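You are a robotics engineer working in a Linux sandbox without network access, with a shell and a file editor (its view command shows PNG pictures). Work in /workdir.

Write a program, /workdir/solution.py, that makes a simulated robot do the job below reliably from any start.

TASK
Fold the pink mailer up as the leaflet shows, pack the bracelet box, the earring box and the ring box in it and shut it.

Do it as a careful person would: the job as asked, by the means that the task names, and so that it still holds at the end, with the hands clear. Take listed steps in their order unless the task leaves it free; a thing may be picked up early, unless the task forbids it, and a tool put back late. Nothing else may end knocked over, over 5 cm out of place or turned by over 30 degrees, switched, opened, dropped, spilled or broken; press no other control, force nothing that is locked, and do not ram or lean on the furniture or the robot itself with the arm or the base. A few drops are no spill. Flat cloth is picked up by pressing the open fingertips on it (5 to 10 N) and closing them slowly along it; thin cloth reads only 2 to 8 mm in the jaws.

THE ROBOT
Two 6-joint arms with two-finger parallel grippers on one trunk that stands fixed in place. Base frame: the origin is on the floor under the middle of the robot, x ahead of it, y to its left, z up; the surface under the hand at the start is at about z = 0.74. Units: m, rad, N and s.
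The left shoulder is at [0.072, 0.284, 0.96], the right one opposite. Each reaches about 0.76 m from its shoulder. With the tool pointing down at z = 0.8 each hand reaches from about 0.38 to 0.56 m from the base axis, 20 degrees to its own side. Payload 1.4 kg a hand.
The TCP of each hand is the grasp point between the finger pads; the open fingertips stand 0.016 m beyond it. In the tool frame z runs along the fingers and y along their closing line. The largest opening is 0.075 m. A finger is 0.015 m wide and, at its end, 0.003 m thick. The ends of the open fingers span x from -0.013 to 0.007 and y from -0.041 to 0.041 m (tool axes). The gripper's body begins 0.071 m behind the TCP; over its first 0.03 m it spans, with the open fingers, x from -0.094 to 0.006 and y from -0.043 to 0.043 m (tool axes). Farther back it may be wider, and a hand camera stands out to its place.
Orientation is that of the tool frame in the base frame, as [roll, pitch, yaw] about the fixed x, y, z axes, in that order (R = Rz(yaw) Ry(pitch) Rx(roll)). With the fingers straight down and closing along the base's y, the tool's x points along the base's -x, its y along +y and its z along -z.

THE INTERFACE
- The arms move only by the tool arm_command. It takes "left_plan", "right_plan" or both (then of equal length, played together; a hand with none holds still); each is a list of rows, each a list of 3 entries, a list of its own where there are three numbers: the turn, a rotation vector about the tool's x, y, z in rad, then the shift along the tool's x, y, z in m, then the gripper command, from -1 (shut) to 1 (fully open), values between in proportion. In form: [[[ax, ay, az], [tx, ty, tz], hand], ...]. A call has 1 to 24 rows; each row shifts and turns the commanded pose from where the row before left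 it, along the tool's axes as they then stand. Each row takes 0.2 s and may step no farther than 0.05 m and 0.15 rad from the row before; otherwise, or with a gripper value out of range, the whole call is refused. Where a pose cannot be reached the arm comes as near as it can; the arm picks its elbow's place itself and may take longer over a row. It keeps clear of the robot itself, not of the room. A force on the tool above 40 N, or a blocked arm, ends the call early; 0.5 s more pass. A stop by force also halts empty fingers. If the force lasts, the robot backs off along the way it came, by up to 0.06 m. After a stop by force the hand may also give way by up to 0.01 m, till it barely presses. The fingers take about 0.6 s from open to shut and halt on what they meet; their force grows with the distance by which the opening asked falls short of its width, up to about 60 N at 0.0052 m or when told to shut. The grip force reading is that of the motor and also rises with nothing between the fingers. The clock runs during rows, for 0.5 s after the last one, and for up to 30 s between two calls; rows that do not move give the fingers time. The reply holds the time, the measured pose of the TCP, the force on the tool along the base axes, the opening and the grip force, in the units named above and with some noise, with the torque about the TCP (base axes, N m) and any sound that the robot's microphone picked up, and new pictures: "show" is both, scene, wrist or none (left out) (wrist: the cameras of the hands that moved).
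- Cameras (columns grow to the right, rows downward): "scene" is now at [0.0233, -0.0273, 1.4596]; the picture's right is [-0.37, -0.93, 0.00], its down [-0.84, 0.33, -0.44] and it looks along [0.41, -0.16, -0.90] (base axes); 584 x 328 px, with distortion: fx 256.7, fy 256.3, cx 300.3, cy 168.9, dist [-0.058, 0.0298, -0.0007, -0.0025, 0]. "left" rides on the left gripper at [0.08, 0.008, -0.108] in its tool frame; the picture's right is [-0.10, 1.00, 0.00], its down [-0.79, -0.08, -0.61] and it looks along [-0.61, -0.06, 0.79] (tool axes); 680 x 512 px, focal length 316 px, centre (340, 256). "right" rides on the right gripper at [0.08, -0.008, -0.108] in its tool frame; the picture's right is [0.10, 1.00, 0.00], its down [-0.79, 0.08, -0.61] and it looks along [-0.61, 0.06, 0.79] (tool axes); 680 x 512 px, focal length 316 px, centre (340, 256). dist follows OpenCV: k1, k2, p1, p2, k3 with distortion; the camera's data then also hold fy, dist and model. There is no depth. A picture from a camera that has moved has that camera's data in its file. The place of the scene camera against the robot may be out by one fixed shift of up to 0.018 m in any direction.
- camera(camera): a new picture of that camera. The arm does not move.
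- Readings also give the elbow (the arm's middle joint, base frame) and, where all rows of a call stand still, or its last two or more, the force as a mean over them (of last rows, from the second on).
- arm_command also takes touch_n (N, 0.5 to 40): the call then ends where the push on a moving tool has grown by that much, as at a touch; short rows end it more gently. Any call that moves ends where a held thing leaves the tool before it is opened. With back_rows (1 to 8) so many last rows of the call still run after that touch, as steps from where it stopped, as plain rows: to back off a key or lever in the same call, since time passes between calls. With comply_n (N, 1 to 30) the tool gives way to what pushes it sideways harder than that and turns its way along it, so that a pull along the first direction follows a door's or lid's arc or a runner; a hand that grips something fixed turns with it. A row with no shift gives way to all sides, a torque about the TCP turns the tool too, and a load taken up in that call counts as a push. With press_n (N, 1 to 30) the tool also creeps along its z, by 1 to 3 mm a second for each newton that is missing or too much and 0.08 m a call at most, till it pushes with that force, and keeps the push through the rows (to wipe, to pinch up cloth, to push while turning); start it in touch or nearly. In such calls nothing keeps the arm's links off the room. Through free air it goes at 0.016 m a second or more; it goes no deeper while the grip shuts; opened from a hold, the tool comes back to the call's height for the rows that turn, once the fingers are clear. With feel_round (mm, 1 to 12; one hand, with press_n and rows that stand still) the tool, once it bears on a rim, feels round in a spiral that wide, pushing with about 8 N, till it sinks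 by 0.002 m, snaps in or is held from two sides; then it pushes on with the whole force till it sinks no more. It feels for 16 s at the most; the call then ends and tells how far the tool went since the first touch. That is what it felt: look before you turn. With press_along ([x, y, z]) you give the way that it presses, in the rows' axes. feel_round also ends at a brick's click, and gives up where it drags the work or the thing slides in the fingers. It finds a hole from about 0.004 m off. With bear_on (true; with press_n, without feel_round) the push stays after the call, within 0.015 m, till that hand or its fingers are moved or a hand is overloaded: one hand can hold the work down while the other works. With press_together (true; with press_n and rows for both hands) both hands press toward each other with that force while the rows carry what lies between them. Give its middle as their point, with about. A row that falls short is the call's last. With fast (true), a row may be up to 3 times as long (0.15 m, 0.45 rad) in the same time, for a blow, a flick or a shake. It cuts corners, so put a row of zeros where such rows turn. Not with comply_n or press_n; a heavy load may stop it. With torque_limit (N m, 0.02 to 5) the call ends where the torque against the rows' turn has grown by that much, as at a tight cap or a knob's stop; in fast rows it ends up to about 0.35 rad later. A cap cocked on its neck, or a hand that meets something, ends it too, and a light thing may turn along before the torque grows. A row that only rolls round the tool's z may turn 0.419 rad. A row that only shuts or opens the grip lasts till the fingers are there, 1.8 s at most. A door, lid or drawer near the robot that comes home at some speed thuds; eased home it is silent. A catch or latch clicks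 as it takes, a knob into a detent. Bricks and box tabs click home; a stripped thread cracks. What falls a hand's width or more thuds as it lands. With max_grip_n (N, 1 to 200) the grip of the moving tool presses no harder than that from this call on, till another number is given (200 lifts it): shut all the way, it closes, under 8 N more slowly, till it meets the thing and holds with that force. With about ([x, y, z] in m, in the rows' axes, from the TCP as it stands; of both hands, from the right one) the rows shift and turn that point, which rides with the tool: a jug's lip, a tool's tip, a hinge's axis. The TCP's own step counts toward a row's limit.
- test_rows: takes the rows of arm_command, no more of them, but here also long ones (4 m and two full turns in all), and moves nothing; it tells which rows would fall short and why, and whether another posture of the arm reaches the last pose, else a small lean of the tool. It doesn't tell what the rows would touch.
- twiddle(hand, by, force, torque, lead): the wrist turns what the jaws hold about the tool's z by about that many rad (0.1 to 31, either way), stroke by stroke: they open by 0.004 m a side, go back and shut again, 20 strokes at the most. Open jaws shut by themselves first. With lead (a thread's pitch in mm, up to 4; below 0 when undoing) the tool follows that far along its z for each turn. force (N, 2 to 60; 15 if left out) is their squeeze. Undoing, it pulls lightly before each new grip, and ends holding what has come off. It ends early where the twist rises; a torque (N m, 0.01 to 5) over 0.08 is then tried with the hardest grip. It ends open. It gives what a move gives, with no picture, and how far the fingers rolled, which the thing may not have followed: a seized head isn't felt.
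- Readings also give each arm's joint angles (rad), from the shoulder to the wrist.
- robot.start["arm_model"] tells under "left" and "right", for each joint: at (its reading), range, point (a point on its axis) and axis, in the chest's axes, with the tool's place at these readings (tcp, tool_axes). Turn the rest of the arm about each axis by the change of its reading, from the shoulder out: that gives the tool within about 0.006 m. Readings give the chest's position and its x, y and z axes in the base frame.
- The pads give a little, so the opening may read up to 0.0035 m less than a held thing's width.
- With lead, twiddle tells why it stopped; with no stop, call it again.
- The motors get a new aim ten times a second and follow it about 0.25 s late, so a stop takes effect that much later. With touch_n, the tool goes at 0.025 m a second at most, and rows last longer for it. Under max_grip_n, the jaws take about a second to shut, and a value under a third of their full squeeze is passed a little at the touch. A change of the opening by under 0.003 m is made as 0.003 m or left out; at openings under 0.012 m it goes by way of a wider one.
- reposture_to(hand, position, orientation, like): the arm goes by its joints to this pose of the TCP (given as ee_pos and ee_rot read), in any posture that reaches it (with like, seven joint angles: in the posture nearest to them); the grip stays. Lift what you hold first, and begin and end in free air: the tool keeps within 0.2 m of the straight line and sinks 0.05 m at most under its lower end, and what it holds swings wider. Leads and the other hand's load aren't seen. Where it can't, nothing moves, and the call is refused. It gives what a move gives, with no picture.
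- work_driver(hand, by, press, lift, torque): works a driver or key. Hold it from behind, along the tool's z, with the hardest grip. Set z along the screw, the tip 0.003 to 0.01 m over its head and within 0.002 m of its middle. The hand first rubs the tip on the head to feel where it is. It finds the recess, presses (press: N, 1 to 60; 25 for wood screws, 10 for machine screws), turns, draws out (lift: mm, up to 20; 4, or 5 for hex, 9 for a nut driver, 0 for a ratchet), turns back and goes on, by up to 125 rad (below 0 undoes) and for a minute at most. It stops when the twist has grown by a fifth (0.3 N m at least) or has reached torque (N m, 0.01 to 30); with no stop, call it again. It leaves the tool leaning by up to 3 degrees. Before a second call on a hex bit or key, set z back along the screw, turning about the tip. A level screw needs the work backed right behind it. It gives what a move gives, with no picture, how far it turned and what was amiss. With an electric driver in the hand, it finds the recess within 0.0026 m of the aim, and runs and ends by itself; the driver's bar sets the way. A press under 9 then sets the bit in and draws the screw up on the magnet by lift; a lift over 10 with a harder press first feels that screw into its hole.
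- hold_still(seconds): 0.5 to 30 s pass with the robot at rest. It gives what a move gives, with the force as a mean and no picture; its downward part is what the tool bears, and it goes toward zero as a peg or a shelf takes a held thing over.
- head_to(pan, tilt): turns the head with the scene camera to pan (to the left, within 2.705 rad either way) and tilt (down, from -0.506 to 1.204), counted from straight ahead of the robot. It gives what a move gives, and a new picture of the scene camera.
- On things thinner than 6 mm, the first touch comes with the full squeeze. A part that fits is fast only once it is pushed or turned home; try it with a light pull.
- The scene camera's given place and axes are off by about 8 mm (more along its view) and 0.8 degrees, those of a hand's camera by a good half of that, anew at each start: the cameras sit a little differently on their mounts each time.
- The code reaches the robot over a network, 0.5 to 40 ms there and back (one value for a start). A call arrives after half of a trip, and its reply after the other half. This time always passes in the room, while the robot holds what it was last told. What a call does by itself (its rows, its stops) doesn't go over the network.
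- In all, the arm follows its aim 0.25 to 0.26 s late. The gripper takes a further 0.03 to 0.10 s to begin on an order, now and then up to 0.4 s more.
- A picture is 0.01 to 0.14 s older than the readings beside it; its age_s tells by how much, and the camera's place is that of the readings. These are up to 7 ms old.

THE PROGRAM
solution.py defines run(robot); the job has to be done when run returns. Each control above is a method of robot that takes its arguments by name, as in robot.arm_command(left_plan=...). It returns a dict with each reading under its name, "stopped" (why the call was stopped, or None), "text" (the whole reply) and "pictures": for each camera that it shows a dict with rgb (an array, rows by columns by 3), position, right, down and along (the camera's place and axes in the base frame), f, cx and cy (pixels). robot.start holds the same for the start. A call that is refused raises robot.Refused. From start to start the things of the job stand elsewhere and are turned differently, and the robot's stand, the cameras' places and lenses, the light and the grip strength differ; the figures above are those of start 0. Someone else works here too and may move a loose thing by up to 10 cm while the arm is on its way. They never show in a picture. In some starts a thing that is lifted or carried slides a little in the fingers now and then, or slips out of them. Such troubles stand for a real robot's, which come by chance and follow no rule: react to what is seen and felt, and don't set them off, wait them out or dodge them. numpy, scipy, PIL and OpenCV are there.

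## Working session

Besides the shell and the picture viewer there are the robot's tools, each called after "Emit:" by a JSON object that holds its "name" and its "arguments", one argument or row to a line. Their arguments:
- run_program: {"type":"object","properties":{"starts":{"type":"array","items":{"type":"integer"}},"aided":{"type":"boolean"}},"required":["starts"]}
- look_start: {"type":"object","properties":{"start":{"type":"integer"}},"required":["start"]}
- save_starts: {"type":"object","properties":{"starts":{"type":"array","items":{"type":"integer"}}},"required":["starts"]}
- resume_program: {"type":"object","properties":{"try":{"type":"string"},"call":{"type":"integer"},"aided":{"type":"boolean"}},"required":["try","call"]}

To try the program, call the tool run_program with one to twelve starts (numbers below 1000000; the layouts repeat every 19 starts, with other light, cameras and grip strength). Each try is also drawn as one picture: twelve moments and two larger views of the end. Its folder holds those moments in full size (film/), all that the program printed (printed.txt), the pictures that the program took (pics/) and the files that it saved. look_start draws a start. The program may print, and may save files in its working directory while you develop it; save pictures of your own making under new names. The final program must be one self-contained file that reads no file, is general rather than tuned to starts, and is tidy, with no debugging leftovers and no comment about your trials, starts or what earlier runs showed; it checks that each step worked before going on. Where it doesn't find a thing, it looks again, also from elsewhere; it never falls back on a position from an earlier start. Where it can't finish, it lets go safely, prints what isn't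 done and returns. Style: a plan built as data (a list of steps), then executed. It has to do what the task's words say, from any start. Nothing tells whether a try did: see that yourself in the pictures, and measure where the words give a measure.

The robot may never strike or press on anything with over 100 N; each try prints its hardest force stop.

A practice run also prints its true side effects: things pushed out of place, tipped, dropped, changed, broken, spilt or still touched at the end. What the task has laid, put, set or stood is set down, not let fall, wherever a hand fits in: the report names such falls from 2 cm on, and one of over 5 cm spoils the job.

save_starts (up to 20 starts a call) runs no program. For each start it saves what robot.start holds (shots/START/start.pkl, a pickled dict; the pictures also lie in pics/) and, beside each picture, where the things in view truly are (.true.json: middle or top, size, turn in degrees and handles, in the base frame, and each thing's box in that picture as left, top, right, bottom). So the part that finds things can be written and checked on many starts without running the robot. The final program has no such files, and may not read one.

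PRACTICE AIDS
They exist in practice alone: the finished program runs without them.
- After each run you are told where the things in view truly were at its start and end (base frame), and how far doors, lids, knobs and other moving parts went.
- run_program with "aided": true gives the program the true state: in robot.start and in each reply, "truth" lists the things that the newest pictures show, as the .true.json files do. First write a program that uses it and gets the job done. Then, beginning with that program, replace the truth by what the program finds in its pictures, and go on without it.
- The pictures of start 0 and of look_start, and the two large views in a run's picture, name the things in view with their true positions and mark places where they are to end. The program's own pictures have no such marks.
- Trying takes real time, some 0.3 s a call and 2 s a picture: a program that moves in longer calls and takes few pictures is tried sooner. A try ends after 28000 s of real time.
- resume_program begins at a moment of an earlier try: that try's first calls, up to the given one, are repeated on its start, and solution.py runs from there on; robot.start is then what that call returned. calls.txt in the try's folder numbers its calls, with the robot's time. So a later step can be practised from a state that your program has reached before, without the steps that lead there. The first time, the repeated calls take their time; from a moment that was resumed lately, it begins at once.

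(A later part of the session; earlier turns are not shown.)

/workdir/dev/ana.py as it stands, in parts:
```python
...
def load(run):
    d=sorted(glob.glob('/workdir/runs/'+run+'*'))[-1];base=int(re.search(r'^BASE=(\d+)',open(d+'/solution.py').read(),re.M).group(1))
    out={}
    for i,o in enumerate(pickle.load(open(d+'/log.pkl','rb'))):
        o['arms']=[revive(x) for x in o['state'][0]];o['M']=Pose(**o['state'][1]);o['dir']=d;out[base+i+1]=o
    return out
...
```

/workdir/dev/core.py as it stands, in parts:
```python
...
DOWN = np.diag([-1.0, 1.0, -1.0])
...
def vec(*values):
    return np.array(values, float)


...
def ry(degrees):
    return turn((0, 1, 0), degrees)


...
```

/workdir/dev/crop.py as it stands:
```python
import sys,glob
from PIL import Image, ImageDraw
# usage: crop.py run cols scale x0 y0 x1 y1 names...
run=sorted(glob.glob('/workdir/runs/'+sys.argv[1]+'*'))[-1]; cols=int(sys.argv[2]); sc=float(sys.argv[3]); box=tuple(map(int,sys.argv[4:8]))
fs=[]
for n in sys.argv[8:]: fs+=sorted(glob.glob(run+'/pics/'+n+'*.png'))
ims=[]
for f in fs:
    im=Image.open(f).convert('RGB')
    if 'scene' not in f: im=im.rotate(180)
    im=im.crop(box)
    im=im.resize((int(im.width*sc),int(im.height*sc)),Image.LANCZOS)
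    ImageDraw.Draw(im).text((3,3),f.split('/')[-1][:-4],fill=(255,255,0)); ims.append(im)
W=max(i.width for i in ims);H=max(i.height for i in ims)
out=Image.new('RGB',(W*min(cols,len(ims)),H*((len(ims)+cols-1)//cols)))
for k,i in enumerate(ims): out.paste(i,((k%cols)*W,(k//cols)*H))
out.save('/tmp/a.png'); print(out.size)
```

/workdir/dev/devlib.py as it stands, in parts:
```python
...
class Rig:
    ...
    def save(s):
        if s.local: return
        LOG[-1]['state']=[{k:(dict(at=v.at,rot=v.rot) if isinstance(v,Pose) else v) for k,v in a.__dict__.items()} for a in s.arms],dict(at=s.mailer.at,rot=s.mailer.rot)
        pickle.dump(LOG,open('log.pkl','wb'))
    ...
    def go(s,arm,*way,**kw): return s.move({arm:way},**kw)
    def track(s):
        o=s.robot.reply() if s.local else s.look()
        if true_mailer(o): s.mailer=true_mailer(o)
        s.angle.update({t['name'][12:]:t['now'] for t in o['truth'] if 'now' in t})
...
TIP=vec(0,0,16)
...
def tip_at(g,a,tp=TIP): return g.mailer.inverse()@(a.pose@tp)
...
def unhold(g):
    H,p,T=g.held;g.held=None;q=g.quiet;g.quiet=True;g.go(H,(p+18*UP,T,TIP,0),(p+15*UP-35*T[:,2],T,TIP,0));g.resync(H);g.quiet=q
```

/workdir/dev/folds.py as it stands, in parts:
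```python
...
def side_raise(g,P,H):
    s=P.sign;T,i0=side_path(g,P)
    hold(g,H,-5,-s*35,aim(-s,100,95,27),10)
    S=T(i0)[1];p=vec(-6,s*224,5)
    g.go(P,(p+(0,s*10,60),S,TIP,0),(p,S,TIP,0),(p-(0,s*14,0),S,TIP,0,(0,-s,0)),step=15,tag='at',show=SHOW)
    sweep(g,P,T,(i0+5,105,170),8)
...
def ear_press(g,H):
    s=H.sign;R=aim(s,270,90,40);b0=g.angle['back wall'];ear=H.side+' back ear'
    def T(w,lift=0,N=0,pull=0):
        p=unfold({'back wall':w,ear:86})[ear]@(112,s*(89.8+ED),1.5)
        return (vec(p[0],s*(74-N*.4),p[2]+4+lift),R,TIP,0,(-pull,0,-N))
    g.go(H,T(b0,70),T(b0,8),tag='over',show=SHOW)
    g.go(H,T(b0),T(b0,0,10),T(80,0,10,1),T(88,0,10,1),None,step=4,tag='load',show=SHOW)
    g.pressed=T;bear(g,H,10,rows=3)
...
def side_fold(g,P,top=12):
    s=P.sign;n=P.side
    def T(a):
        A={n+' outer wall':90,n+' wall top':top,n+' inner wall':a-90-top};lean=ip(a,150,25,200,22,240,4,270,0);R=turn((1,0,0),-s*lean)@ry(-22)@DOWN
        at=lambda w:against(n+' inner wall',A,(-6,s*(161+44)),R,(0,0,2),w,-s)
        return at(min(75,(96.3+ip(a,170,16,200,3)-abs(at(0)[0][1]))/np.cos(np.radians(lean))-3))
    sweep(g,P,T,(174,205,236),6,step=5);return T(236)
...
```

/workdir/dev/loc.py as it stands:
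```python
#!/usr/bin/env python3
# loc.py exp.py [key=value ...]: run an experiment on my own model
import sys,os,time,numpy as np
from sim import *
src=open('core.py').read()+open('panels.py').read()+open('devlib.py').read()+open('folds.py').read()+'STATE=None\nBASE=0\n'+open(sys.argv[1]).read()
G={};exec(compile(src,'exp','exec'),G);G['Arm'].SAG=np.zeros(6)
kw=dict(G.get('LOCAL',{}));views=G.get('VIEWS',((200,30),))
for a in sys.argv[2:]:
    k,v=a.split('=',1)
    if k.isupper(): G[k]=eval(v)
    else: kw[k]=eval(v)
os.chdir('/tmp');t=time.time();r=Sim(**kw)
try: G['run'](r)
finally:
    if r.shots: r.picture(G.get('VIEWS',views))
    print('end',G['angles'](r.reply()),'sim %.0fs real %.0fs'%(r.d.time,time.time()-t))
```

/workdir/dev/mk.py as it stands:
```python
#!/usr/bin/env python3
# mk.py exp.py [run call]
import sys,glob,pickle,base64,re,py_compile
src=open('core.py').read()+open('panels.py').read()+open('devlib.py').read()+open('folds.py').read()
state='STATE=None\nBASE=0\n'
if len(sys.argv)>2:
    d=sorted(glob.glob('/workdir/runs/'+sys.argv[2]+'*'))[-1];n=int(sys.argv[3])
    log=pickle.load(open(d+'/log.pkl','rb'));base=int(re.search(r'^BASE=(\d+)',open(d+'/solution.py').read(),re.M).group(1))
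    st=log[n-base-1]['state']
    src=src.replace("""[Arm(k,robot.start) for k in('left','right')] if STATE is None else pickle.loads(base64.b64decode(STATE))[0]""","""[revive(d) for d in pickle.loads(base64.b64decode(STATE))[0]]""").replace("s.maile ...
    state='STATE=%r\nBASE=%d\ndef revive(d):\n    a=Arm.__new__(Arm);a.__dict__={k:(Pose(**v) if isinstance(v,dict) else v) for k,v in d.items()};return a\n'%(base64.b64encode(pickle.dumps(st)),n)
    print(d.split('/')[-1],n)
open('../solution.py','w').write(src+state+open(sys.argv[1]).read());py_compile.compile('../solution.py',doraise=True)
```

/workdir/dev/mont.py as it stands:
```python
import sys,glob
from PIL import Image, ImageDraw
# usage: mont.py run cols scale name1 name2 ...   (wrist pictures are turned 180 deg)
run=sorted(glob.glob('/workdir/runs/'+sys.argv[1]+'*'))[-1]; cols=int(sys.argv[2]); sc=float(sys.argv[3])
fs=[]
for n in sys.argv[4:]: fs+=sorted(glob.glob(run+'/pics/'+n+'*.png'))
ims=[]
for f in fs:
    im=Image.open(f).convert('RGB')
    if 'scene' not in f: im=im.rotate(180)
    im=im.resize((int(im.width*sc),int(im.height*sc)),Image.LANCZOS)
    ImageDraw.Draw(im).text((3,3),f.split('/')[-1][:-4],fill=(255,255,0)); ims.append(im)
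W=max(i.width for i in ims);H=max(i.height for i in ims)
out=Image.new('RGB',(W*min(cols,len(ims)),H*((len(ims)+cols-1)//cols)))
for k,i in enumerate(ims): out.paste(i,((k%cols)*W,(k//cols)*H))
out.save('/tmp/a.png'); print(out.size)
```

```bash
cd /workdir/dev; cat > e31.py <<'E'
LOCAL=dict(mailer=(400,0,0),rest={'right lid wing':18,'back wall':79,'lid':-15,'front wall':83,'right inner wall':20,'left inner wall':20,'right front ear':85,'left front ear':85,'right back ear':85,'left back ear':85});VIEWS=((180,5),(270,5))
def run(robot):
    global SHOW
    g=Rig(robot);L,R=g.arms;g.angle={'back wall':70,'lid':-13,'front wall':83};P,H=R,L;s=P.sign
    Q=ry(-22)@DOWN;p=vec(-6,s*88,28)
    if g.local:
        g.track();SHOW=None;g.quiet=True;side_raise(g,P,H);unhold(g);g.track();ear_press(g,H);side_fold(g,P)
        for F,D in((10,0),(25,0),(25,12)): g.go(P,(p,Q,TIP,0,(0,0,-D)),None,None,None,max_grip_n=F)
        g.quiet=False
    SHOW='both';p=vec(-6,s*89,28)
    g.go(P,(p,Q,TIP,0),None,(p,Q,TIP,15),None,None,max_grip_n=200,tag='fork',show=SHOW)
    Q=ry(-48)@DOWN;p=vec(24,s*89,26)
    g.go(P,(p,Q,TIP,15),None,step=8,tag='tilt',show=SHOW)
    for z in(20,16,12,8,4):
        o=g.go(P,(vec(24,s*89,z),Q,TIP,15),None,step=2,tag='z%d'%z,show=SHOW)
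        if o['stopped'] or P.force[2]>26: break
    g.go(P,(None,Q,TIP,0),None,None,None,max_grip_n=10,tag='sq',show=SHOW)
    g.go(P,None,None,None,max_grip_n=25,tag='sq',show=SHOW)
E
./loc.py e31.py | ./f2
```

```text
18 fork r(-4,-87,30) e(2,2,2) F(1,1,1) w15 Lw=-8 Rbe=89 Rfe=89 Ri=117 Ro=90 Rt=53 b=89 f=83 Lbody~llw:2 Rm0~row:34 Rm1~row:27 Rp0~riw:28 Rp1~riw:22 Rp2~riw:12 rbe~riw:16 5 rbe~rwt:1 rfe~riw:15 5 riw~rlw:0
19 tilt r(20,-89,24) e(-4,0,-2) F(-2,-1,4) w15 Lw=-10 Rbe=90 Rfe=90 Ri=121 Ro=90 Rt=51 b=88 f=83 Lbody~llw:3 Rm0~row:7 Rm1~row:1 Rm2~row:4 Rp0~riw:4 rbe~riw:3 rfe~riw:2 
20 z20 r(23,-89,21) e(-1,0,1) F(-4,-2,7) w15 Lw=-10 Rbe=90 Rfe=90 Ri=121 Ro=90 Rt=52 b=88 f=83 Lbody~llw:2 Rm2~row:5 Rp0~riw:3 
21 z16 r(24,-89,20) e(0,0,4) F(-6,-4,13) w15 Lw=-9 Rbe=90 Rfe=90 Ri=120 Ro=91 Rt=53 b=88 f=83 Lbody~llw:2 Rbody~rwt:10 Rm2~row:6 Rp0~riw:3 
22 z12 r(27,-90,21) e(3,-1,9) F(-11,-6,21) w16 Lw=-9 Rbe=90 Rfe=90 Ri=117 Ro=91 Rt=57 b=88 f=83 Lbody~llw:2 Rbody~rwt:17 Rm2~row:9 Rp0~riw:2 rbe~row:4 
23 z8 r(29,-90,21) e(5,-1,13) F(-14,-8,28) w16 Lw=-8 Rbe=90 Rfe=90 Ri=111 Ro=91 Rt=64 b=87 f=82 lid=-9 Lbody~llw:2 Rbody~rwt:22 Rm2~row:13 Rp0~riw:2 rbe~row:5 
24 sq r(31,-92,21) e(7,-3,13) F(-11,-8,25) w12 Lw=-7 Rbe=90 Rfe=90 Ri=111 Ro=91 Rt=69 b=86 f=82 lid=-7 Lbody~llw:2 Rbody~rwt:22 Rm2~row:18 Rp0~riw:3 rbe~row:5 rfe~riw:1 rfe~row:4
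25 sq r(32,-91,20) e(8,-2,12) F(-9,-11,24) w10 Lw=-6 Rbe=90 Rfe=90 Ri=109 Ro=91 Rt=71 b=86 f=82 lid=-7 Lbody~llw:2 Rbody~rwt:22 Rm1~row:2 Rm2~row:38 Rp0~riw:16 Rp1~riw:3 rbe~riw:4 rbe~row:8 rfe~riw:4 rfe~row:7
end Lw=-6 Rbe=90 Rfe=90 Ri=109 Ro=91 Rt=71 b=86 f=82 lid=-7 sim 49s real 11s
```

View /tmp/a.png

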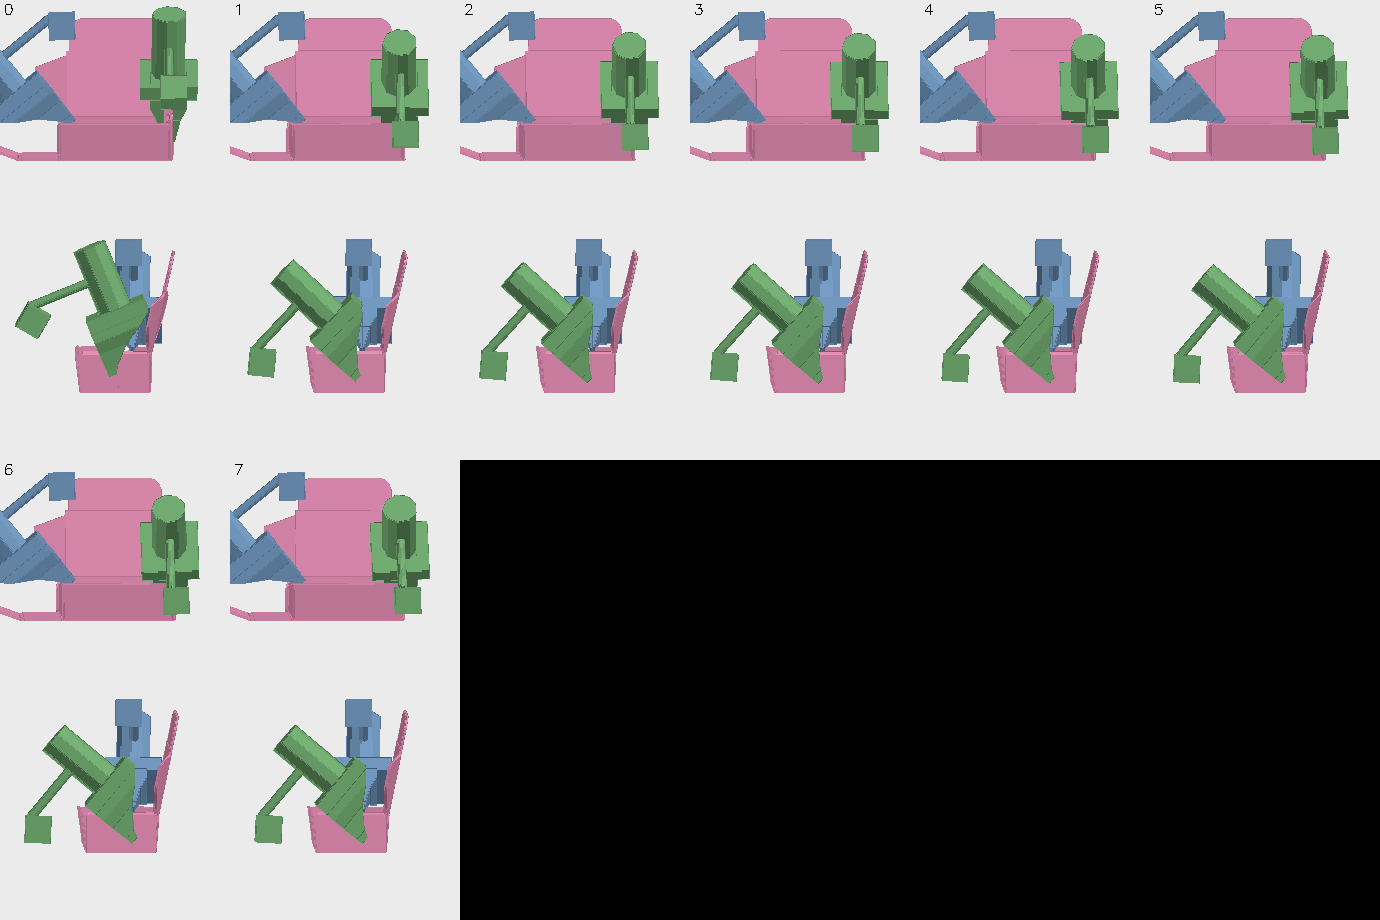

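```bash
cd /workdir/dev; python3 - <<'E'
s=open('e31.py').read()
i=s.index("    for z in(20")
s=s[:i]+'''    PALM=vec(6,0,-62);at=lambda z:vec(-38,s*89,z)
    for z in(70,66,62,58):
        o=g.go(P,(at(z),Q,PALM,14),None,step=2,tag='z%d'%z,show=SHOW)
        if o['stopped'] or P.force[2]>9: break
    z=tip_at(g,P,PALM)[2]
    for F in(15,22,28,34):
        o=g.go(P,(at(z-1),Q,PALM,14,(0,0,-F)),None,None,tag='F%d'%F,show=SHOW)
        if o['stopped'] or P.force[2]>30: break
    g.go(P,(at(z-1),Q,PALM,0,(0,0,-F)),None,None,None,max_grip_n=10,tag='sq',show=SHOW)
    g.go(P,None,None,None,max_grip_n=25,tag='sq',show=SHOW)
'''
open('e31.py','w').write(s)
E
./loc.py e31.py | ./f2;./mk.py e31.py 052_start13 263
```

```text
18 fork r(-4,-87,30) e(2,2,2) F(1,1,1) w15 Lw=-8 Rbe=89 Rfe=89 Ri=117 Ro=90 Rt=53 b=89 f=83 Lbody~llw:2 Rm0~row:34 Rm1~row:27 Rp0~riw:28 Rp1~riw:22 Rp2~riw:12 rbe~riw:16 5 rbe~rwt:1 rfe~riw:15 5 riw~rlw:0
19 tilt r(20,-89,24) e(-4,0,-2) F(-2,-1,4) w15 Lw=-10 Rbe=90 Rfe=90 Ri=121 Ro=90 Rt=51 b=88 f=83 Lbody~llw:3 Rm0~row:7 Rm1~row:1 Rm2~row:4 Rp0~riw:4 rbe~riw:3 rfe~riw:2 
20 z70 r(-40,-90,71) e(-2,-1,1) F(-3,-2,6) w14 Lw=-10 Rbe=90 Rfe=90 Ri=122 Ro=90 Rt=52 b=88 f=83 Lbody~llw:2 Rm2~row:9 Rp0~riw:4 rfe~riw:2 
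21 z66 r(-39,-90,68) e(-1,-1,2) F(-4,-3,8) w14 Lw=-9 Rbe=90 Rfe=90 Ri=122 Ro=90 Rt=52 b=88 f=83 Lbody~llw:2 Rbody~rwt:2 Rm2~row:6 Rp0~riw:3 rfe~riw:2 
22 z62 r(-37,-90,68) e(1,-1,6) F(-9,-5,17) w14 Lw=-9 Rbe=90 Rfe=90 Ri=120 Ro=91 Rt=55 b=88 f=83 Lbody~llw:2 Rbody~rwt:14 Rm2~row:8 Rp0~riw:3 rfe~riw:2 
23 F15 r(-37,-90,67) e(1,-1,1) F(-1,-1,16) w14 Lw=-9 Rbe=90 Rfe=90 Ri=118 Ro=90 Rt=57 b=88 f=83 Lbody~llw:3 Rbody~rwt:15 Rm2~row:8 Rp0~riw:2 rfe~riw:1 
24 F22 r(-38,-90,67) e(0,-1,0) F(0,-1,22) w14 Lw=-8 Rbe=90 Rfe=90 Ri=114 Ro=90 Rt=62 b=86 f=82 lid=-8 Lbody~llw:2 Rbody~rwt:18 Rm2~row:5 Rp0~riw:2 
25 F28 r(-38,-90,66) e(0,-1,-1) F(1,0,26) w14 Lw=-6 Rbe=89 Rfe=89 Ri=103 Ro=90 Rt=73 b=85 f=82 lid=-7 Lbody~llw:2 Rbody~rwt:24 Rm2~row:7 Rp0~riw:2 
26 F34 r(-39,-91,64) e(-1,-2,-3) F(3,2,28) w14 Lw=-6 Rbe=89 Rfe=89 Ri=90 Ro=90 Rt=91 b=86 f=82 lid=-7 Lbody~llw:2 Rbody~rwt:26 Rm2~row:7 Rp0~riw:2 rbe~riw:1 rfe~riw:1 
27 sq r(-40,-92,64) e(-2,-3,-3) F(2,-1,30) w10 Lw=-4 Rbe=90 Rfe=90 Ri=90 Ro=91 Rt=90 b=85 f=82 lid=-5 Lbody~llw:2 Rbody~rwt:21 Rm1~row:3 Rm2~row:19 Rp0~riw:5 Rp1~riw:2 rbe~riw:3 rfe~riw:2 
28 sq r(-40,-92,64) e(-2,-3,-3) F(2,-2,31) w10 Lw=-4 Rbe=90 Rfe=90 Ri=90 Ro=91 Rt=90 b=85 f=82 lid=-5 Lbody~llw:1 Rbody~rwt:27 Rm1~row:13 Rm2~row:17 Rp0~riw:2 Rp1~riw:3 Rp2~riw:4 rbe~riw:4 rbe~row:4 rfe~riw:4 
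end Lw=-4 Rbe=90 Rfe=90 Ri=90 Ro=91 Rt=90 b=85 f=82 lid=-5 sim 52s real 13s
052_start13 263
```

Emit:
{"name": "resume_program", "arguments": {
  "try": "052_start13",
  "call": 263,
  "aided": true
}}

```text
start 13: the program ran to its end; ended at 552 s after 11 calls; force stops 0; side effects: order box right side is still touched; order box right inner is still touched; order box left back ear is still touched; order box right roll is still touched; picture: runs/053_start13/film.png
truly, at the start (base frame, m): pink mailer middle [0.421, 0.005, 0.741], turned -97.0 degrees; bracelet box middle [0.419, -0.299, 0.749], turned 132.0 degrees; pink mailer inside top [0.425, 0.005, 0.743], turned -97.0 degrees; earring box middle [0.318, -0.262, 0.749], turned -94.0 degrees; ring box middle [0.395, 0.36, 0.75], turned -80.0 degrees; pink mailer left front ear middle [0.35, 0.129, 0.741], turned to -0.0 degrees (shut 90.0, open 0.0); pink mailer right wall top middle [0.403, -0.152, 0.741], turned to 0.0 degrees (shut 90.0, open 0.0); pink mailer right inner wall middle [0.399, -0.185, 0.741], turned to 0.0 degrees (shut 90.0, open 0.0); pink mailer right outer wall middle [0.407, -0.118, 0.741], turned to -0.0 degrees (shut 90.0, open 0.0); pink mailer right front ear middle [0.323, -0.099, 0.741], turned to -0.0 degrees (shut 90.0, open 0.0); pink mailer front wall middle [0.335, 0.015, 0.741], turned to 0.0 degrees (shut 90.0, open 0.0); pink mailer left outer wall middle [0.436, 0.128, 0.741], turned to -0.0 degrees (shut 90.0, open 0.0); pink mailer left wall top middle [0.44, 0.162, 0.741], turned to 0.0 degrees (shut 90.0, open 0.0); pink mailer right back ear middle [0.493, -0.119, 0.741], turned to 0.0 degrees (shut 90.0, open 0.0); pink mailer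 left inner wall middle [0.444, 0.195, 0.741], turned to 0.0 degrees (shut 90.0, open 0.0); pink mailer left back ear middle [0.52, 0.109, 0.741], turned to 0.0 degrees (shut 90.0, open 0.0)
truly, at the end (base frame, m): pink mailer middle [0.416, -0.019, 0.741], turned -82.0 degrees; bracelet box middle [0.419, -0.299, 0.749], turned 132.0 degrees; pink mailer inside top [0.42, -0.018, 0.743], turned -82.0 degrees; earring box middle [0.318, -0.271, 0.749], turned -106.0 degrees; ring box middle [0.395, 0.36, 0.75], turned -80.0 degrees; pink mailer right outer wall middle [0.429, -0.111, 0.772], turned to 89.8 degrees (shut 90.0, open 0.0); pink mailer right inner wall middle [0.428, -0.104, 0.775], turned to 108.8 degrees (shut 90.0, open 0.0); pink mailer right back ear middle [0.459, -0.104, 0.77], turned to 89.5 degrees (shut 90.0, open 0.0); pink mailer right wall top middle [0.428, -0.108, 0.804], turned to 69.6 degrees (shut 90.0, open 0.0); pink mailer right front ear middle [0.393, -0.113, 0.774], turned to 89.6 degrees (shut 90.0, open 0.0); pink mailer left back ear middle [0.434, 0.074, 0.77], turned to 91.2 degrees (shut 90.0, open 0.0); pink mailer left lid wing middle [0.47, 0.094, 0.856], turned to -0.8 degrees (shut 90.0, open 0.0); pink mailer left front ear middle [0.368, 0.067, 0.774], turned to 85.2 degrees (shut 90.0, open 0.0); pink mailer left outer wall middle [0.398, 0.104, 0.742], turned to 0.1 degrees (shut 90.0, open 0.0); pink mailer back wall middle [0.471, -0.011, 0.772], turned to 91.4 degrees (shut 90.0, open 0.0); pink mailer lid middle [0.484, -0.009, 0.856], turned to -16.7 degrees (shut 90.0, open 0.0)
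truly, parts that move: pink mailer left front ear turns from 90 (shut) to 0 (open) degrees: -0 at the start, -0 to 85.3 on the way, 85.2 at the end; pink mailer right wall top turns from 90 (shut) to 0 (open) degrees: 0 at the start, 0 to 69.7 on the way, 69.6 at the end; pink mailer right inner wall turns from 90 (shut) to 0 (open) degrees: 0 at the start, 0 to 131 on the way, 108.8 at the end; pink mailer right outer wall turns from 90 (shut) to 0 (open) degrees: -0 at the start, -0 to 92.2 on the way, 89.8 at the end; pink mailer right front ear turns from 90 (shut) to 0 (open) degrees: -0 at the start, -0 to 106.4 on the way, 89.6 at the end; pink mailer front wall turns from 90 (shut) to 0 (open) degrees: 0 at the start, 0 to 83.1 on the way, 82.5 at the end; pink mailer left outer wall turns from 90 (shut) to 0 (open) degrees: -0 at the start, -0 to 0.1 on the way, 0.1 at the end; pink mailer left wall top turns from 90 (shut) to 0 (open) degrees: 0 at the start, 0 to 1 on the way, 0.9 at the end
264 fork r(-5,-88,28) e(1,1,0) F(1,0,-2) w16 Lbe=93 Lfe=85 Rbe=90 Rfe=90 Ri=118 Ro=90 Rt=54 b=92 f=82 M412,-17,741 6 t0  
265 tilt r(21,-89,24) e(-3,0,-2) F(0,0,4) w16 Lbe=91 Lfe=85 Rbe=90 Rfe=90 Ri=121 Ro=90 Rt=51 b=92 lid=-17 M416,-19,741 8 t0  
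266 z70 r(-39,-89,71) e(-1,0,1) F(-2,-1,6) w13 Lbe=91 Lfe=85 Rbe=90 Rfe=90 Ri=122 Ro=90 Rt=53 b=92 lid=-17 M416,-19,741 8 t0  
267 z66 r(-38,-90,68) e(0,-1,2) F(-2,-2,5) w13 Lbe=91 Lfe=85 Rbe=90 Rfe=90 Ri=122 Ro=90 Rt=54 b=92 lid=-17 M416,-19,741 8 t0  
268 z62 r(-37,-89,65) e(1,0,3) F(-4,-2,10) w13 Lbe=91 Lfe=85 Rbe=90 Rfe=90 Ri=120 Ro=90 Rt=55 b=92 lid=-17 M416,-19,741 8 t0  
269 F15 r(-40,-90,63) e(-2,-1,-1) F(2,0,16) w13 Lbe=91 Lfe=85 Rbe=90 Rfe=90 Ri=118 Ro=90 Rt=57 b=92 lid=-17 M416,-19,741 8 t0  
270 F22 r(-42,-91,60) e(-4,-2,-4) F(-1,1,24) w13 Lbe=91 Lfe=85 Rbe=90 Rfe=90 Ri=112 Ro=90 Rt=64 b=91 lid=-17 M416,-19,741 8 t0  
271 F28 r(-44,-92,58) e(-6,-3,-7) F(5,4,24) w13 Lbe=91 Lfe=85 Rbe=90 Rfe=90 Ri=108 Ro=90 Rt=69 b=91 lid=-17 M416,-19,741 8 t0  
272 F34 r(-46,-92,55) e(-8,-3,-10) F(5,3,25) w13 Lbe=91 Lfe=85 Rbe=90 Rfe=90 Ri=107 Ro=90 Rt=70 b=91 lid=-17 M416,-19,741 8 t0  
273 sq r(-46,-92,55) e(-8,-3,-10) F(9,5,26) w11 Lbe=91 Lfe=85 Rbe=90 Rfe=90 Ri=109 Ro=90 Rt=70 b=91 lid=-17 M416,-19,742 8 t0  
274 sq r(-46,-92,55) e(-8,-3,-10) F(6,1,28) w10 Lbe=91 Lfe=85 Rbe=90 Rfe=90 Ri=109 Ro=90 Rt=70 b=91 lid=-17 M416,-19,741 8 t0
```

```bash
cd /workdir/dev; ls ../runs/053_start13/pics | grep right.png | tr '\n' ' '; python3 crop.py 053 3 1.1 200 0 600 440 $(ls ../runs/053_start13/pics | grep right.png | sed 's/.png//' | sed -n '2p;5p;7p;8p;9p;11p'); tail -12 ../runs/053_start13/calls.txt | cut -c1-200
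```

```text
320_right.png 321_right.png 322_right.png 323_right.png 324_right.png 325_right.png 326_right.png 327_right.png 328_right.png 329_right.png 330_right.png 331_right.png (1320, 968)
263 536.4 s arm_command
264 538.2 s arm_command
265 540.4 s arm_command
266 541.6 s arm_command
267 542.7 s arm_command
268 543.9 s arm_command
269 545.4 s arm_command
270 546.8 s arm_command
271 547.9 s arm_command
272 549.1 s arm_command
273 550.6 s arm_command
274 551.8 s arm_command
```

View /tmp/a.png

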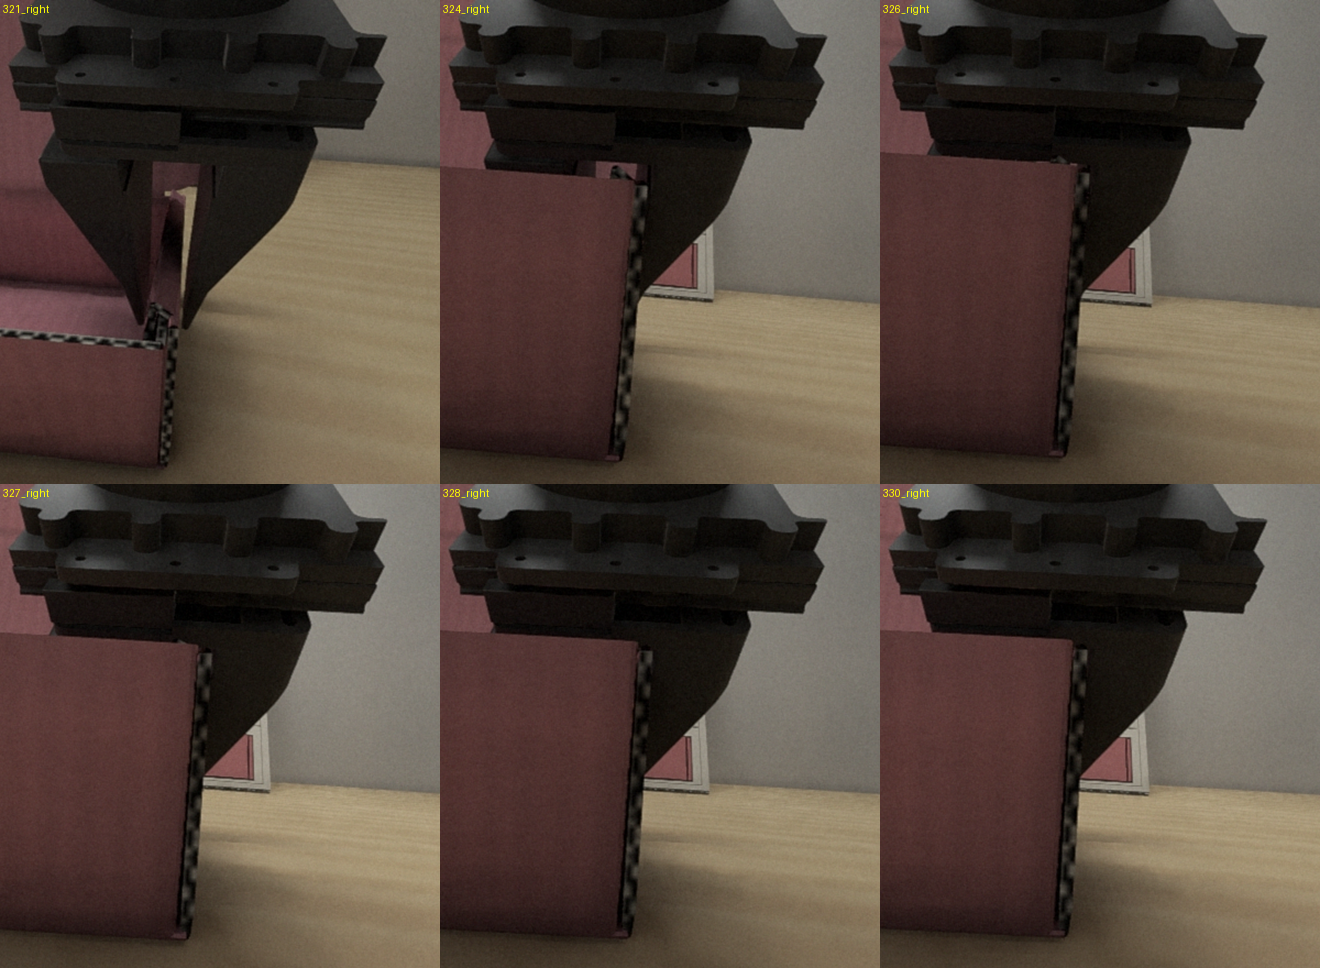

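```bash
cd /workdir/dev; cat rect.py | head -30; cat ana.py | head -30; python3 - <<'E'
import pickle
for r in ('052','053'):
    L=pickle.load(open('/workdir/runs/%s_start13/log.pkl'%r,'rb'))
    for o in L[-11 if r=='053' else -5:]:
        d={t['name'][12:]:t.get('now') for t in o.get('truth',[])}
        v=[d.get('right '+k) for k in('outer wall','wall top','inner wall')]
        print(r,v,round(sum(v),1),d.get('right front ear'),d.get('right back ear'),d.get('front wall'),o['right_width'],o['right_grip_force'],o['right_wrist_force'],o['right_torque'])
print(o['text'])
print([t for t in o['truth'] if 'inner' in t['name'] or 'top' in t['name']])
E
```

```text
import json,numpy as np,cv2
from scipy.spatial.transform import Rotation as Rot
run='/workdir/runs/003_start14/pics/'
def rect(n,pts):
    im=cv2.imread(run+n+'.png'); im=cv2.rotate(im,cv2.ROTATE_180)
    K=np.array([[315.9,0,339],[0,315.9,255],[0,0,1]])
    P=np.array([[p[0],p[1],0] for p in pts],float); U=np.array([[p[2],p[3]] for p in pts],float)
    ok,r,t=cv2.solvePnP(P,U,K,None,flags=cv2.SOLVEPNP_IPPE); ok,r,t=cv2.solvePnP(P,U,K,None,r,t,True)
    print(n,np.abs(cv2.projectPoints(P,r,t,K,None)[0][:,0]-U).max())
    R=cv2.Rodrigues(r)[0]; H=K@np.c_[R[:,:2],t]
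    S=3; A=np.array([[0,-1/S,300],[-1/S,0,240],[0,0,1]])
    return cv2.warpPerspective(im,H@A,(480*S,430*S),flags=cv2.WARP_INVERSE_MAP|cv2.INTER_CUBIC)
a=rect('010_right',[(56.6,91.5,255,395),(56.6,-91.5,458,433),(117.5,-86,452,358),(117.5,86,280,334),(227.4,81.7,305,248)])
b=rect('013_right',[(56.6,91.5,134,251),(56.6,-91.5,347,282),(-56.6,-91.5,310,464),(-56.6,91.5,42,400),(117.5,-86,352,216)])
o=a.copy(); o[3*240:]=b[3*240:]
for x in range(-120,300,20): cv2.line(o,(0,(300-x)*3),(1440,(300-x)*3),(255,0,0),1);cv2.putText(o,str(x),(0,(300-x)*3),0,0.5,(0,0,0))
for y in range(-220,240,20): cv2.line(o,((240-y)*3,0),((240-y)*3,1290),(255,0,0),1);cv2.putText(o,str(y),((240-y)*3,12),0,0.4,(0,0,0))
o2=a.copy(); o2[3*240:]=b[3*240:]
cv2.imwrite('/tmp/a.png',cv2.addWeighted(o,.35,o2,.65,0))
import pickle,glob,re,numpy as np,core
from core import *
exec(open('/workdir/dev/panels.py').read())
np.set_printoptions(precision=1,suppress=True,linewidth=200)
def revive(d):
    a=Arm.__new__(Arm);a.__dict__={k:(Pose(**v) if isinstance(v,dict) else v) for k,v in d.items()};return a
def load(run):
    d=sorted(glob.glob('/workdir/runs/'+run+'*'))[-1];base=int(re.search(r'^BASE=(\d+)',open(d+'/solution.py').read(),re.M).group(1))
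    out={}
    for i,o in enumerate(pickle.load(open(d+'/log.pkl','rb'))):
        o['arms']=[revive(x) for x in o['state'][0]];o['M']=Pose(**o['state'][1]);o['dir']=d;out[base+i+1]=o
    return out
def ik(a,T,q):
    q=q.copy()
    for _ in range(8):
        b,P,A=a.chain(q);q=q+np.linalg.solve(np.r_[np.radians(np.cross(A,b.at-P)).T,A.T],b.change_to(T))
    return q
052 [90.4, 27.9, 131.0] 249.3 89.9 90.0 82.1 0.0207 10.8 [0.6, 0.8, 3.6] [0.09, 0.09, -0.04]
052 [90.5, 46.0, 126.4] 262.9 90.0 90.2 82.3 0.012 18.7 [3.6, 1.5, 2.0] [0.05, 0.14, 0.06]
052 [90.5, 57.6, 121.8] 269.9 89.9 89.9 None 0.0084 28.1 [0.5, 0.3, 18.7] [-0.18, 0.12, 0.07]
052 [90.4, 59.6, 120.0] 270.0 89.9 89.9 None 0.0084 28.6 [1.4, 0.9, 26.4] [-0.14, 0.01, 0.11]
052 [90.4, 60.1, 119.5] 270.0 89.9 89.9 None 0.0084 28.1 [1.0, 1.1, 25.7] [-0.14, -0.03, 0.07]
053 [90.4, 54.2, 117.8] 262.4 90.0 89.9 82.5 0.0156 1.0 [0.6, 0.2, -1.6] [-0.08, 0.05, -0.01]
053 [90.4, 51.4, 120.9] 262.7 89.9 89.9 None 0.0156 0.5 [-0.3, 0.4, 4.2] [-0.03, 0.11, 0.1]
053 [90.4, 52.6, 121.9] 264.9 89.9 90.0 None 0.0129 2.1 [-2.1, -1.3, 6.2] [-0.05, 0.13, 0.04]
053 [90.4, 53.5, 121.5] 265.4 89.9 90.0 None 0.0129 1.7 [-2.2, -1.8, 4.8] [-0.09, 0.05, 0.0]
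053 [90.4, 55.0, 120.4] 265.8 89.9 89.9 None 0.0129 2.0 [-4.2, -2.2, 10.0] [0.02, 0.48, 0.09]
053 [90.2, 57.1, 118.5] 265.8 89.8 89.7 None 0.0126 0.2 [2.4, 0.7, 15.7] [-0.31, 1.07, -0.15]
053 [89.9, 64.1, 111.9] 265.9 89.5 89.5 None 0.0126 0.2 [-0.6, 0.7, 23.5] [-0.55, 1.17, -0.31]
053 [89.7, 68.9, 107.5] 266.1 89.5 89.5 None 0.0126 0.1 [4.1, 4.7, 23.7] [-0.58, 1.25, -0.33]
053 [89.7, 69.7, 106.8] 266.2 89.5 89.5 None 0.0126 0.2 [4.9, 3.4, 24.9] [-0.37, 1.31, -0.21]
053 [89.8, 69.6, 108.7] 268.1 89.6 89.5 None 0.0108 6.9 [8.6, 6.2, 26.1] [-0.76, 2.14, -0.34]
053 [89.8, 69.6, 108.8] 268.2 89.6 89.5 None 0.0102 20.6 [5.6, 1.7, 28.3] [-0.39, 1.92, -0.1]
time_s: 551.8
left_ee_pos: [0.4235, 0.0662, 0.8203]
left_ee_rot: [-3.082, -0.78, -1.561]
left_wrist_force: [1.0, -0.1, 13.1]
left_mean force: [0.32, 0.41, 12.83]
left_still pressing with: 9.5
left_torque: [0.11, 0.07, 0.01]
left_width: 0.0
left_grip_force: 41.6
left_joint angles: [0.239, 0.642, 0.0, 2.047, 0.138, 0.843, 1.967]
left_elbow: [0.2329, 0.2579, 1.1719]
right_ee_pos: [0.4216, -0.1041, 0.7643]
right_ee_rot: [3.115, 0.884, -3.058]
right_wrist_force: [5.6, 1.7, 28.3]
right_mean force: [5.87, 3.28, 27.68]
right_torque: [-0.39, 1.92, -0.1]
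right_width: 0.0102
right_grip_force: 20.6
right_joint angles: [0.611, 0.56, 0.0, 2.393, -0.634, 1.946, 0.349]
right_elbow: [0.1909, -0.2081, 1.1841]
right joints allow a turn about the tool's z of: [1.745, -2.443]
chest position: [-0.0001, 0.0002, 0.96]
chest axes: [[1.0, 0.0, 0.0004], [0.0, 1.0, -0.0001], [-0.0004, 0.0001, 1.0]]
head pan, tilt: [0.056, 1.114]
[{'name': 'pink mailer right inner wall', 'centre': [0.428, -0.104, 0.775], 'handles': [[0.428, -0.104, 0.753]], 'moves': 'turns', 'axis': [-0.99, -0.14, 0.0], 'pivot': [0.428, -0.105, 0.805], 'now': 108.8, 'shut_open': [90.0, 0.0]}, {'name': 'pink mailer right wall top', 'centre': [0.428, -0.108, 0.804], 'moves': 'turns', 'axis': [-0.99, -0.14, 0.0], 'pivot': [0.429, -0.112, 0.802], 'now': 69.6, 'shut_open': [90.0, 0.0]}]
```

```bash
cd /workdir/dev; ls ../runs/037_start13/pics ../runs/038_start13/pics | grep -E 'left.png|right.png' | tr '\n' ' '; ls ../runs/009_start13/pics | grep png | tr '\n' ' '; python3 mont.py 009 3 0.62 0*_right
```

```text
138_right.png 139_right.png 140_right.png 158_right.png 162_right.png 163_right.png 172_right.png 175_right.png 182_right.png 183_right.png 184_right.png 185_right.png 188_right.png 192_right.png 193_right.png 194_right.png 195_right.png 196_right.png 212_right.png 213_right.png 214_right.png 215_right.png 216_right.png 000_left.png 000_right.png 000_scene.png 002_left.png 004_left.png 005_left.png 007_left.png 008_left.png 010_left.png 013_right.png 014_right.png 016_right.png 017_right.png 019_right.png 020_right.png 035_right.png (1263, 951)
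```

View /tmp/a.png

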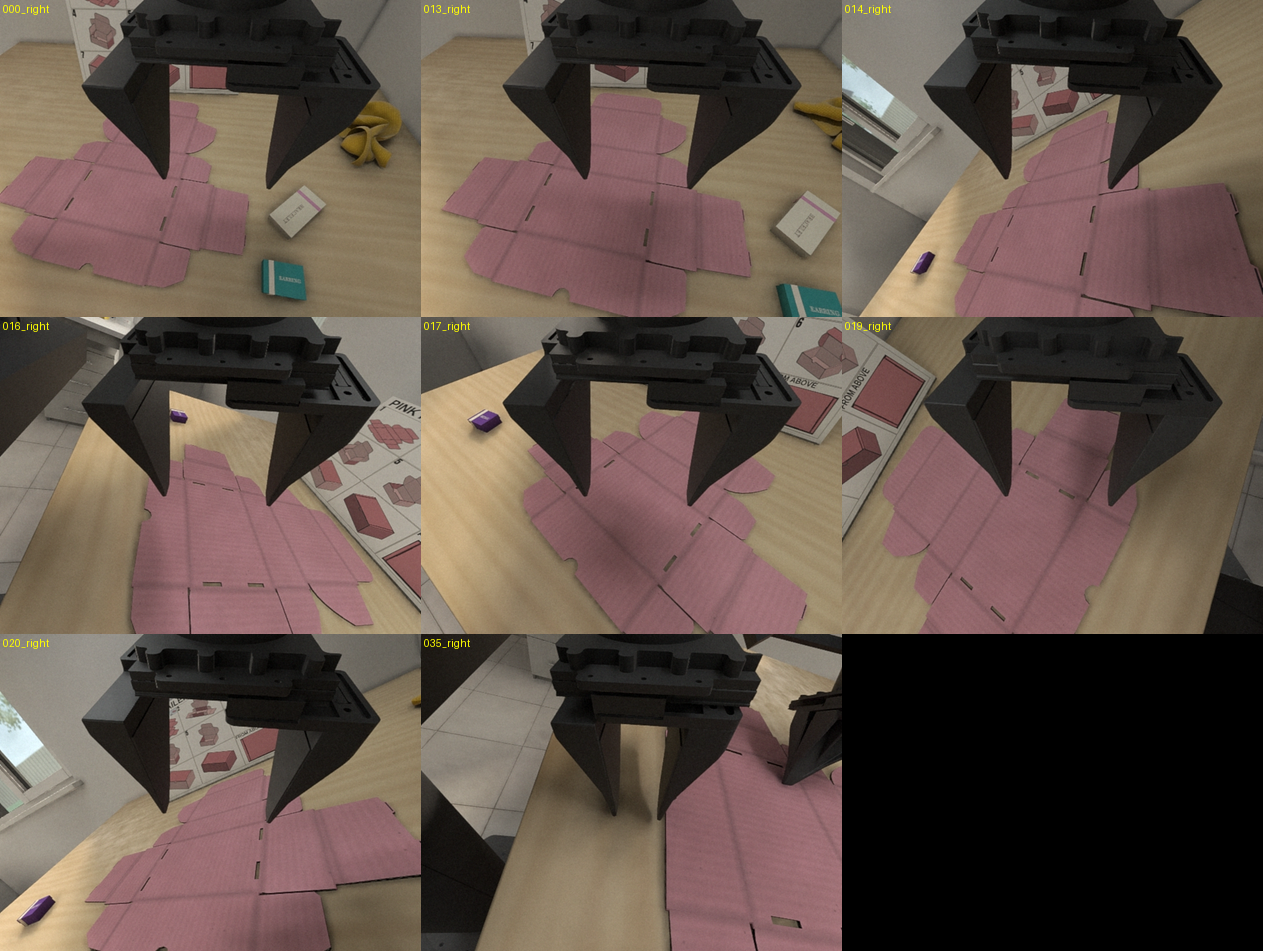

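```bash
cd /workdir/dev; python3 - <<'E'
from PIL import Image
a=Image.open('/workdir/runs/009_start13/pics/014_right.png').rotate(180).crop((560,280,680,512)).resize((360,696),Image.LANCZOS)
import glob
ims=[a]
for n in('138_right','140_right'):
    f=glob.glob('/workdir/runs/037_start13/pics/'+n+'.png')[0]
    ims.append(Image.open(f).rotate(180).crop((200,150,520,512)).resize((615,696),Image.LANCZOS))
o=Image.new('RGB',(sum(i.width for i in ims),696));x=0
for i in ims:o.paste(i,(x,0));x+=i.width
o.save('/tmp/a.png')
E
```

```text
(no output)
```

View /tmp/a.png

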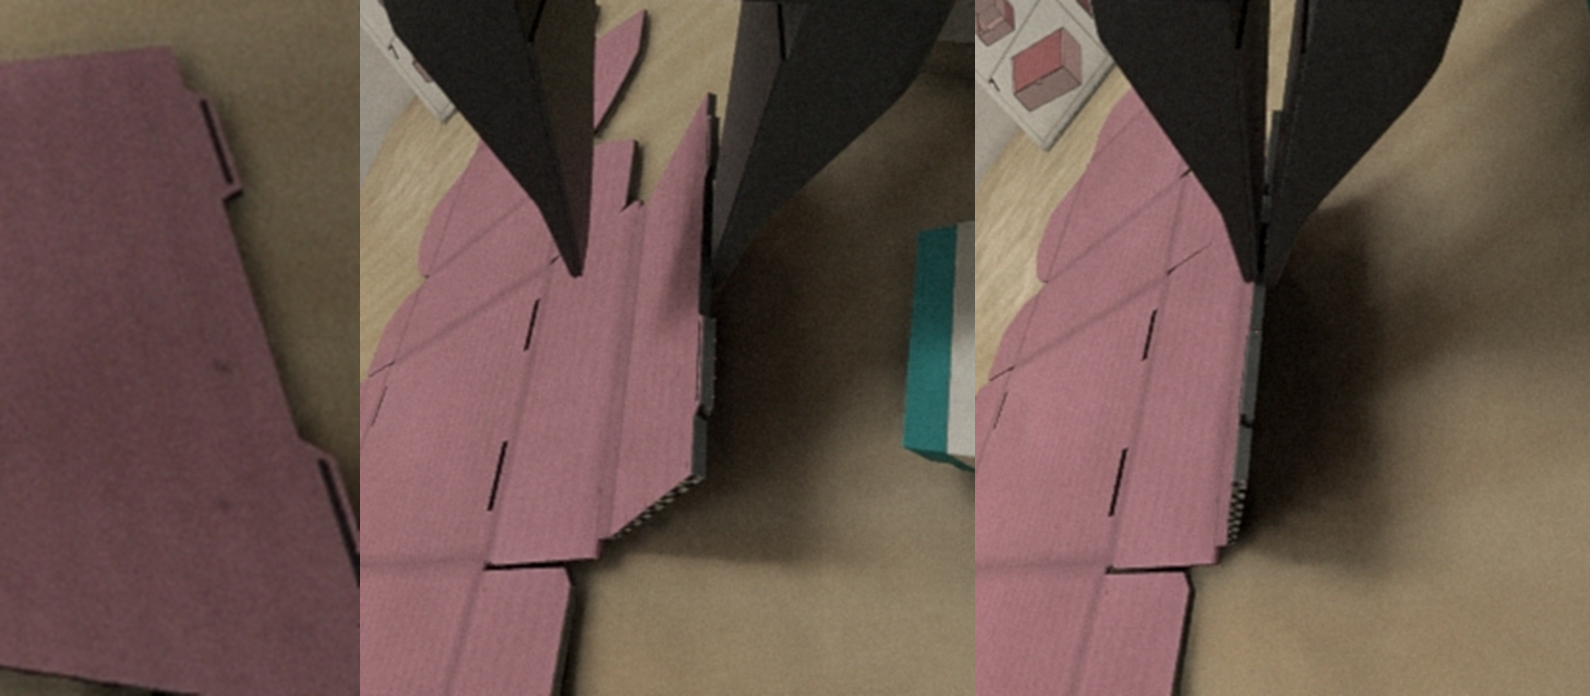

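```bash
cd /workdir/dev; cat > e32.py <<'E'
def run(robot):
    g=Rig(robot);L,R=g.arms;P,H=R,L;s=P.sign;SHOW='scene';g.track()
    Q=ry(-48)@DOWN;PALM=vec(6,0,-62);at=lambda z:vec(-38,s*89.5,z)
    def say(o):
        d={t['name'][12:]:t.get('now') for t in o.get('truth',[])};v=[d.get('right '+k,0) for k in('outer wall','wall top','inner wall')];print('   ',v,round(sum(v),1),o['right_width'],o['right_grip_force'])
    say(g.go(P,(at(66),Q,PALM,0),None,None,None,max_grip_n=10,tag='sq',show=SHOW))
    for F in(15,24,32,40,46):
        o=g.go(P,(at(63),Q,PALM,0,(0,0,-F)),None,None,tag='F%d'%F,show=SHOW);say(o)
        if o['stopped'] or P.force[2]>33: break
    say(g.go(P,(at(68),Q,PALM,0),None,tag='ease',show=SHOW))
    say(g.go(P,(at(68),Q,PALM,40),None,None,max_grip_n=200,tag='open',show=SHOW))
    say(g.go(P,(at(150),Q,PALM,40),None,tag='up',show='both'))
E
./mk.py e32.py 053_start13 267
```

```text
053_start13 267
```

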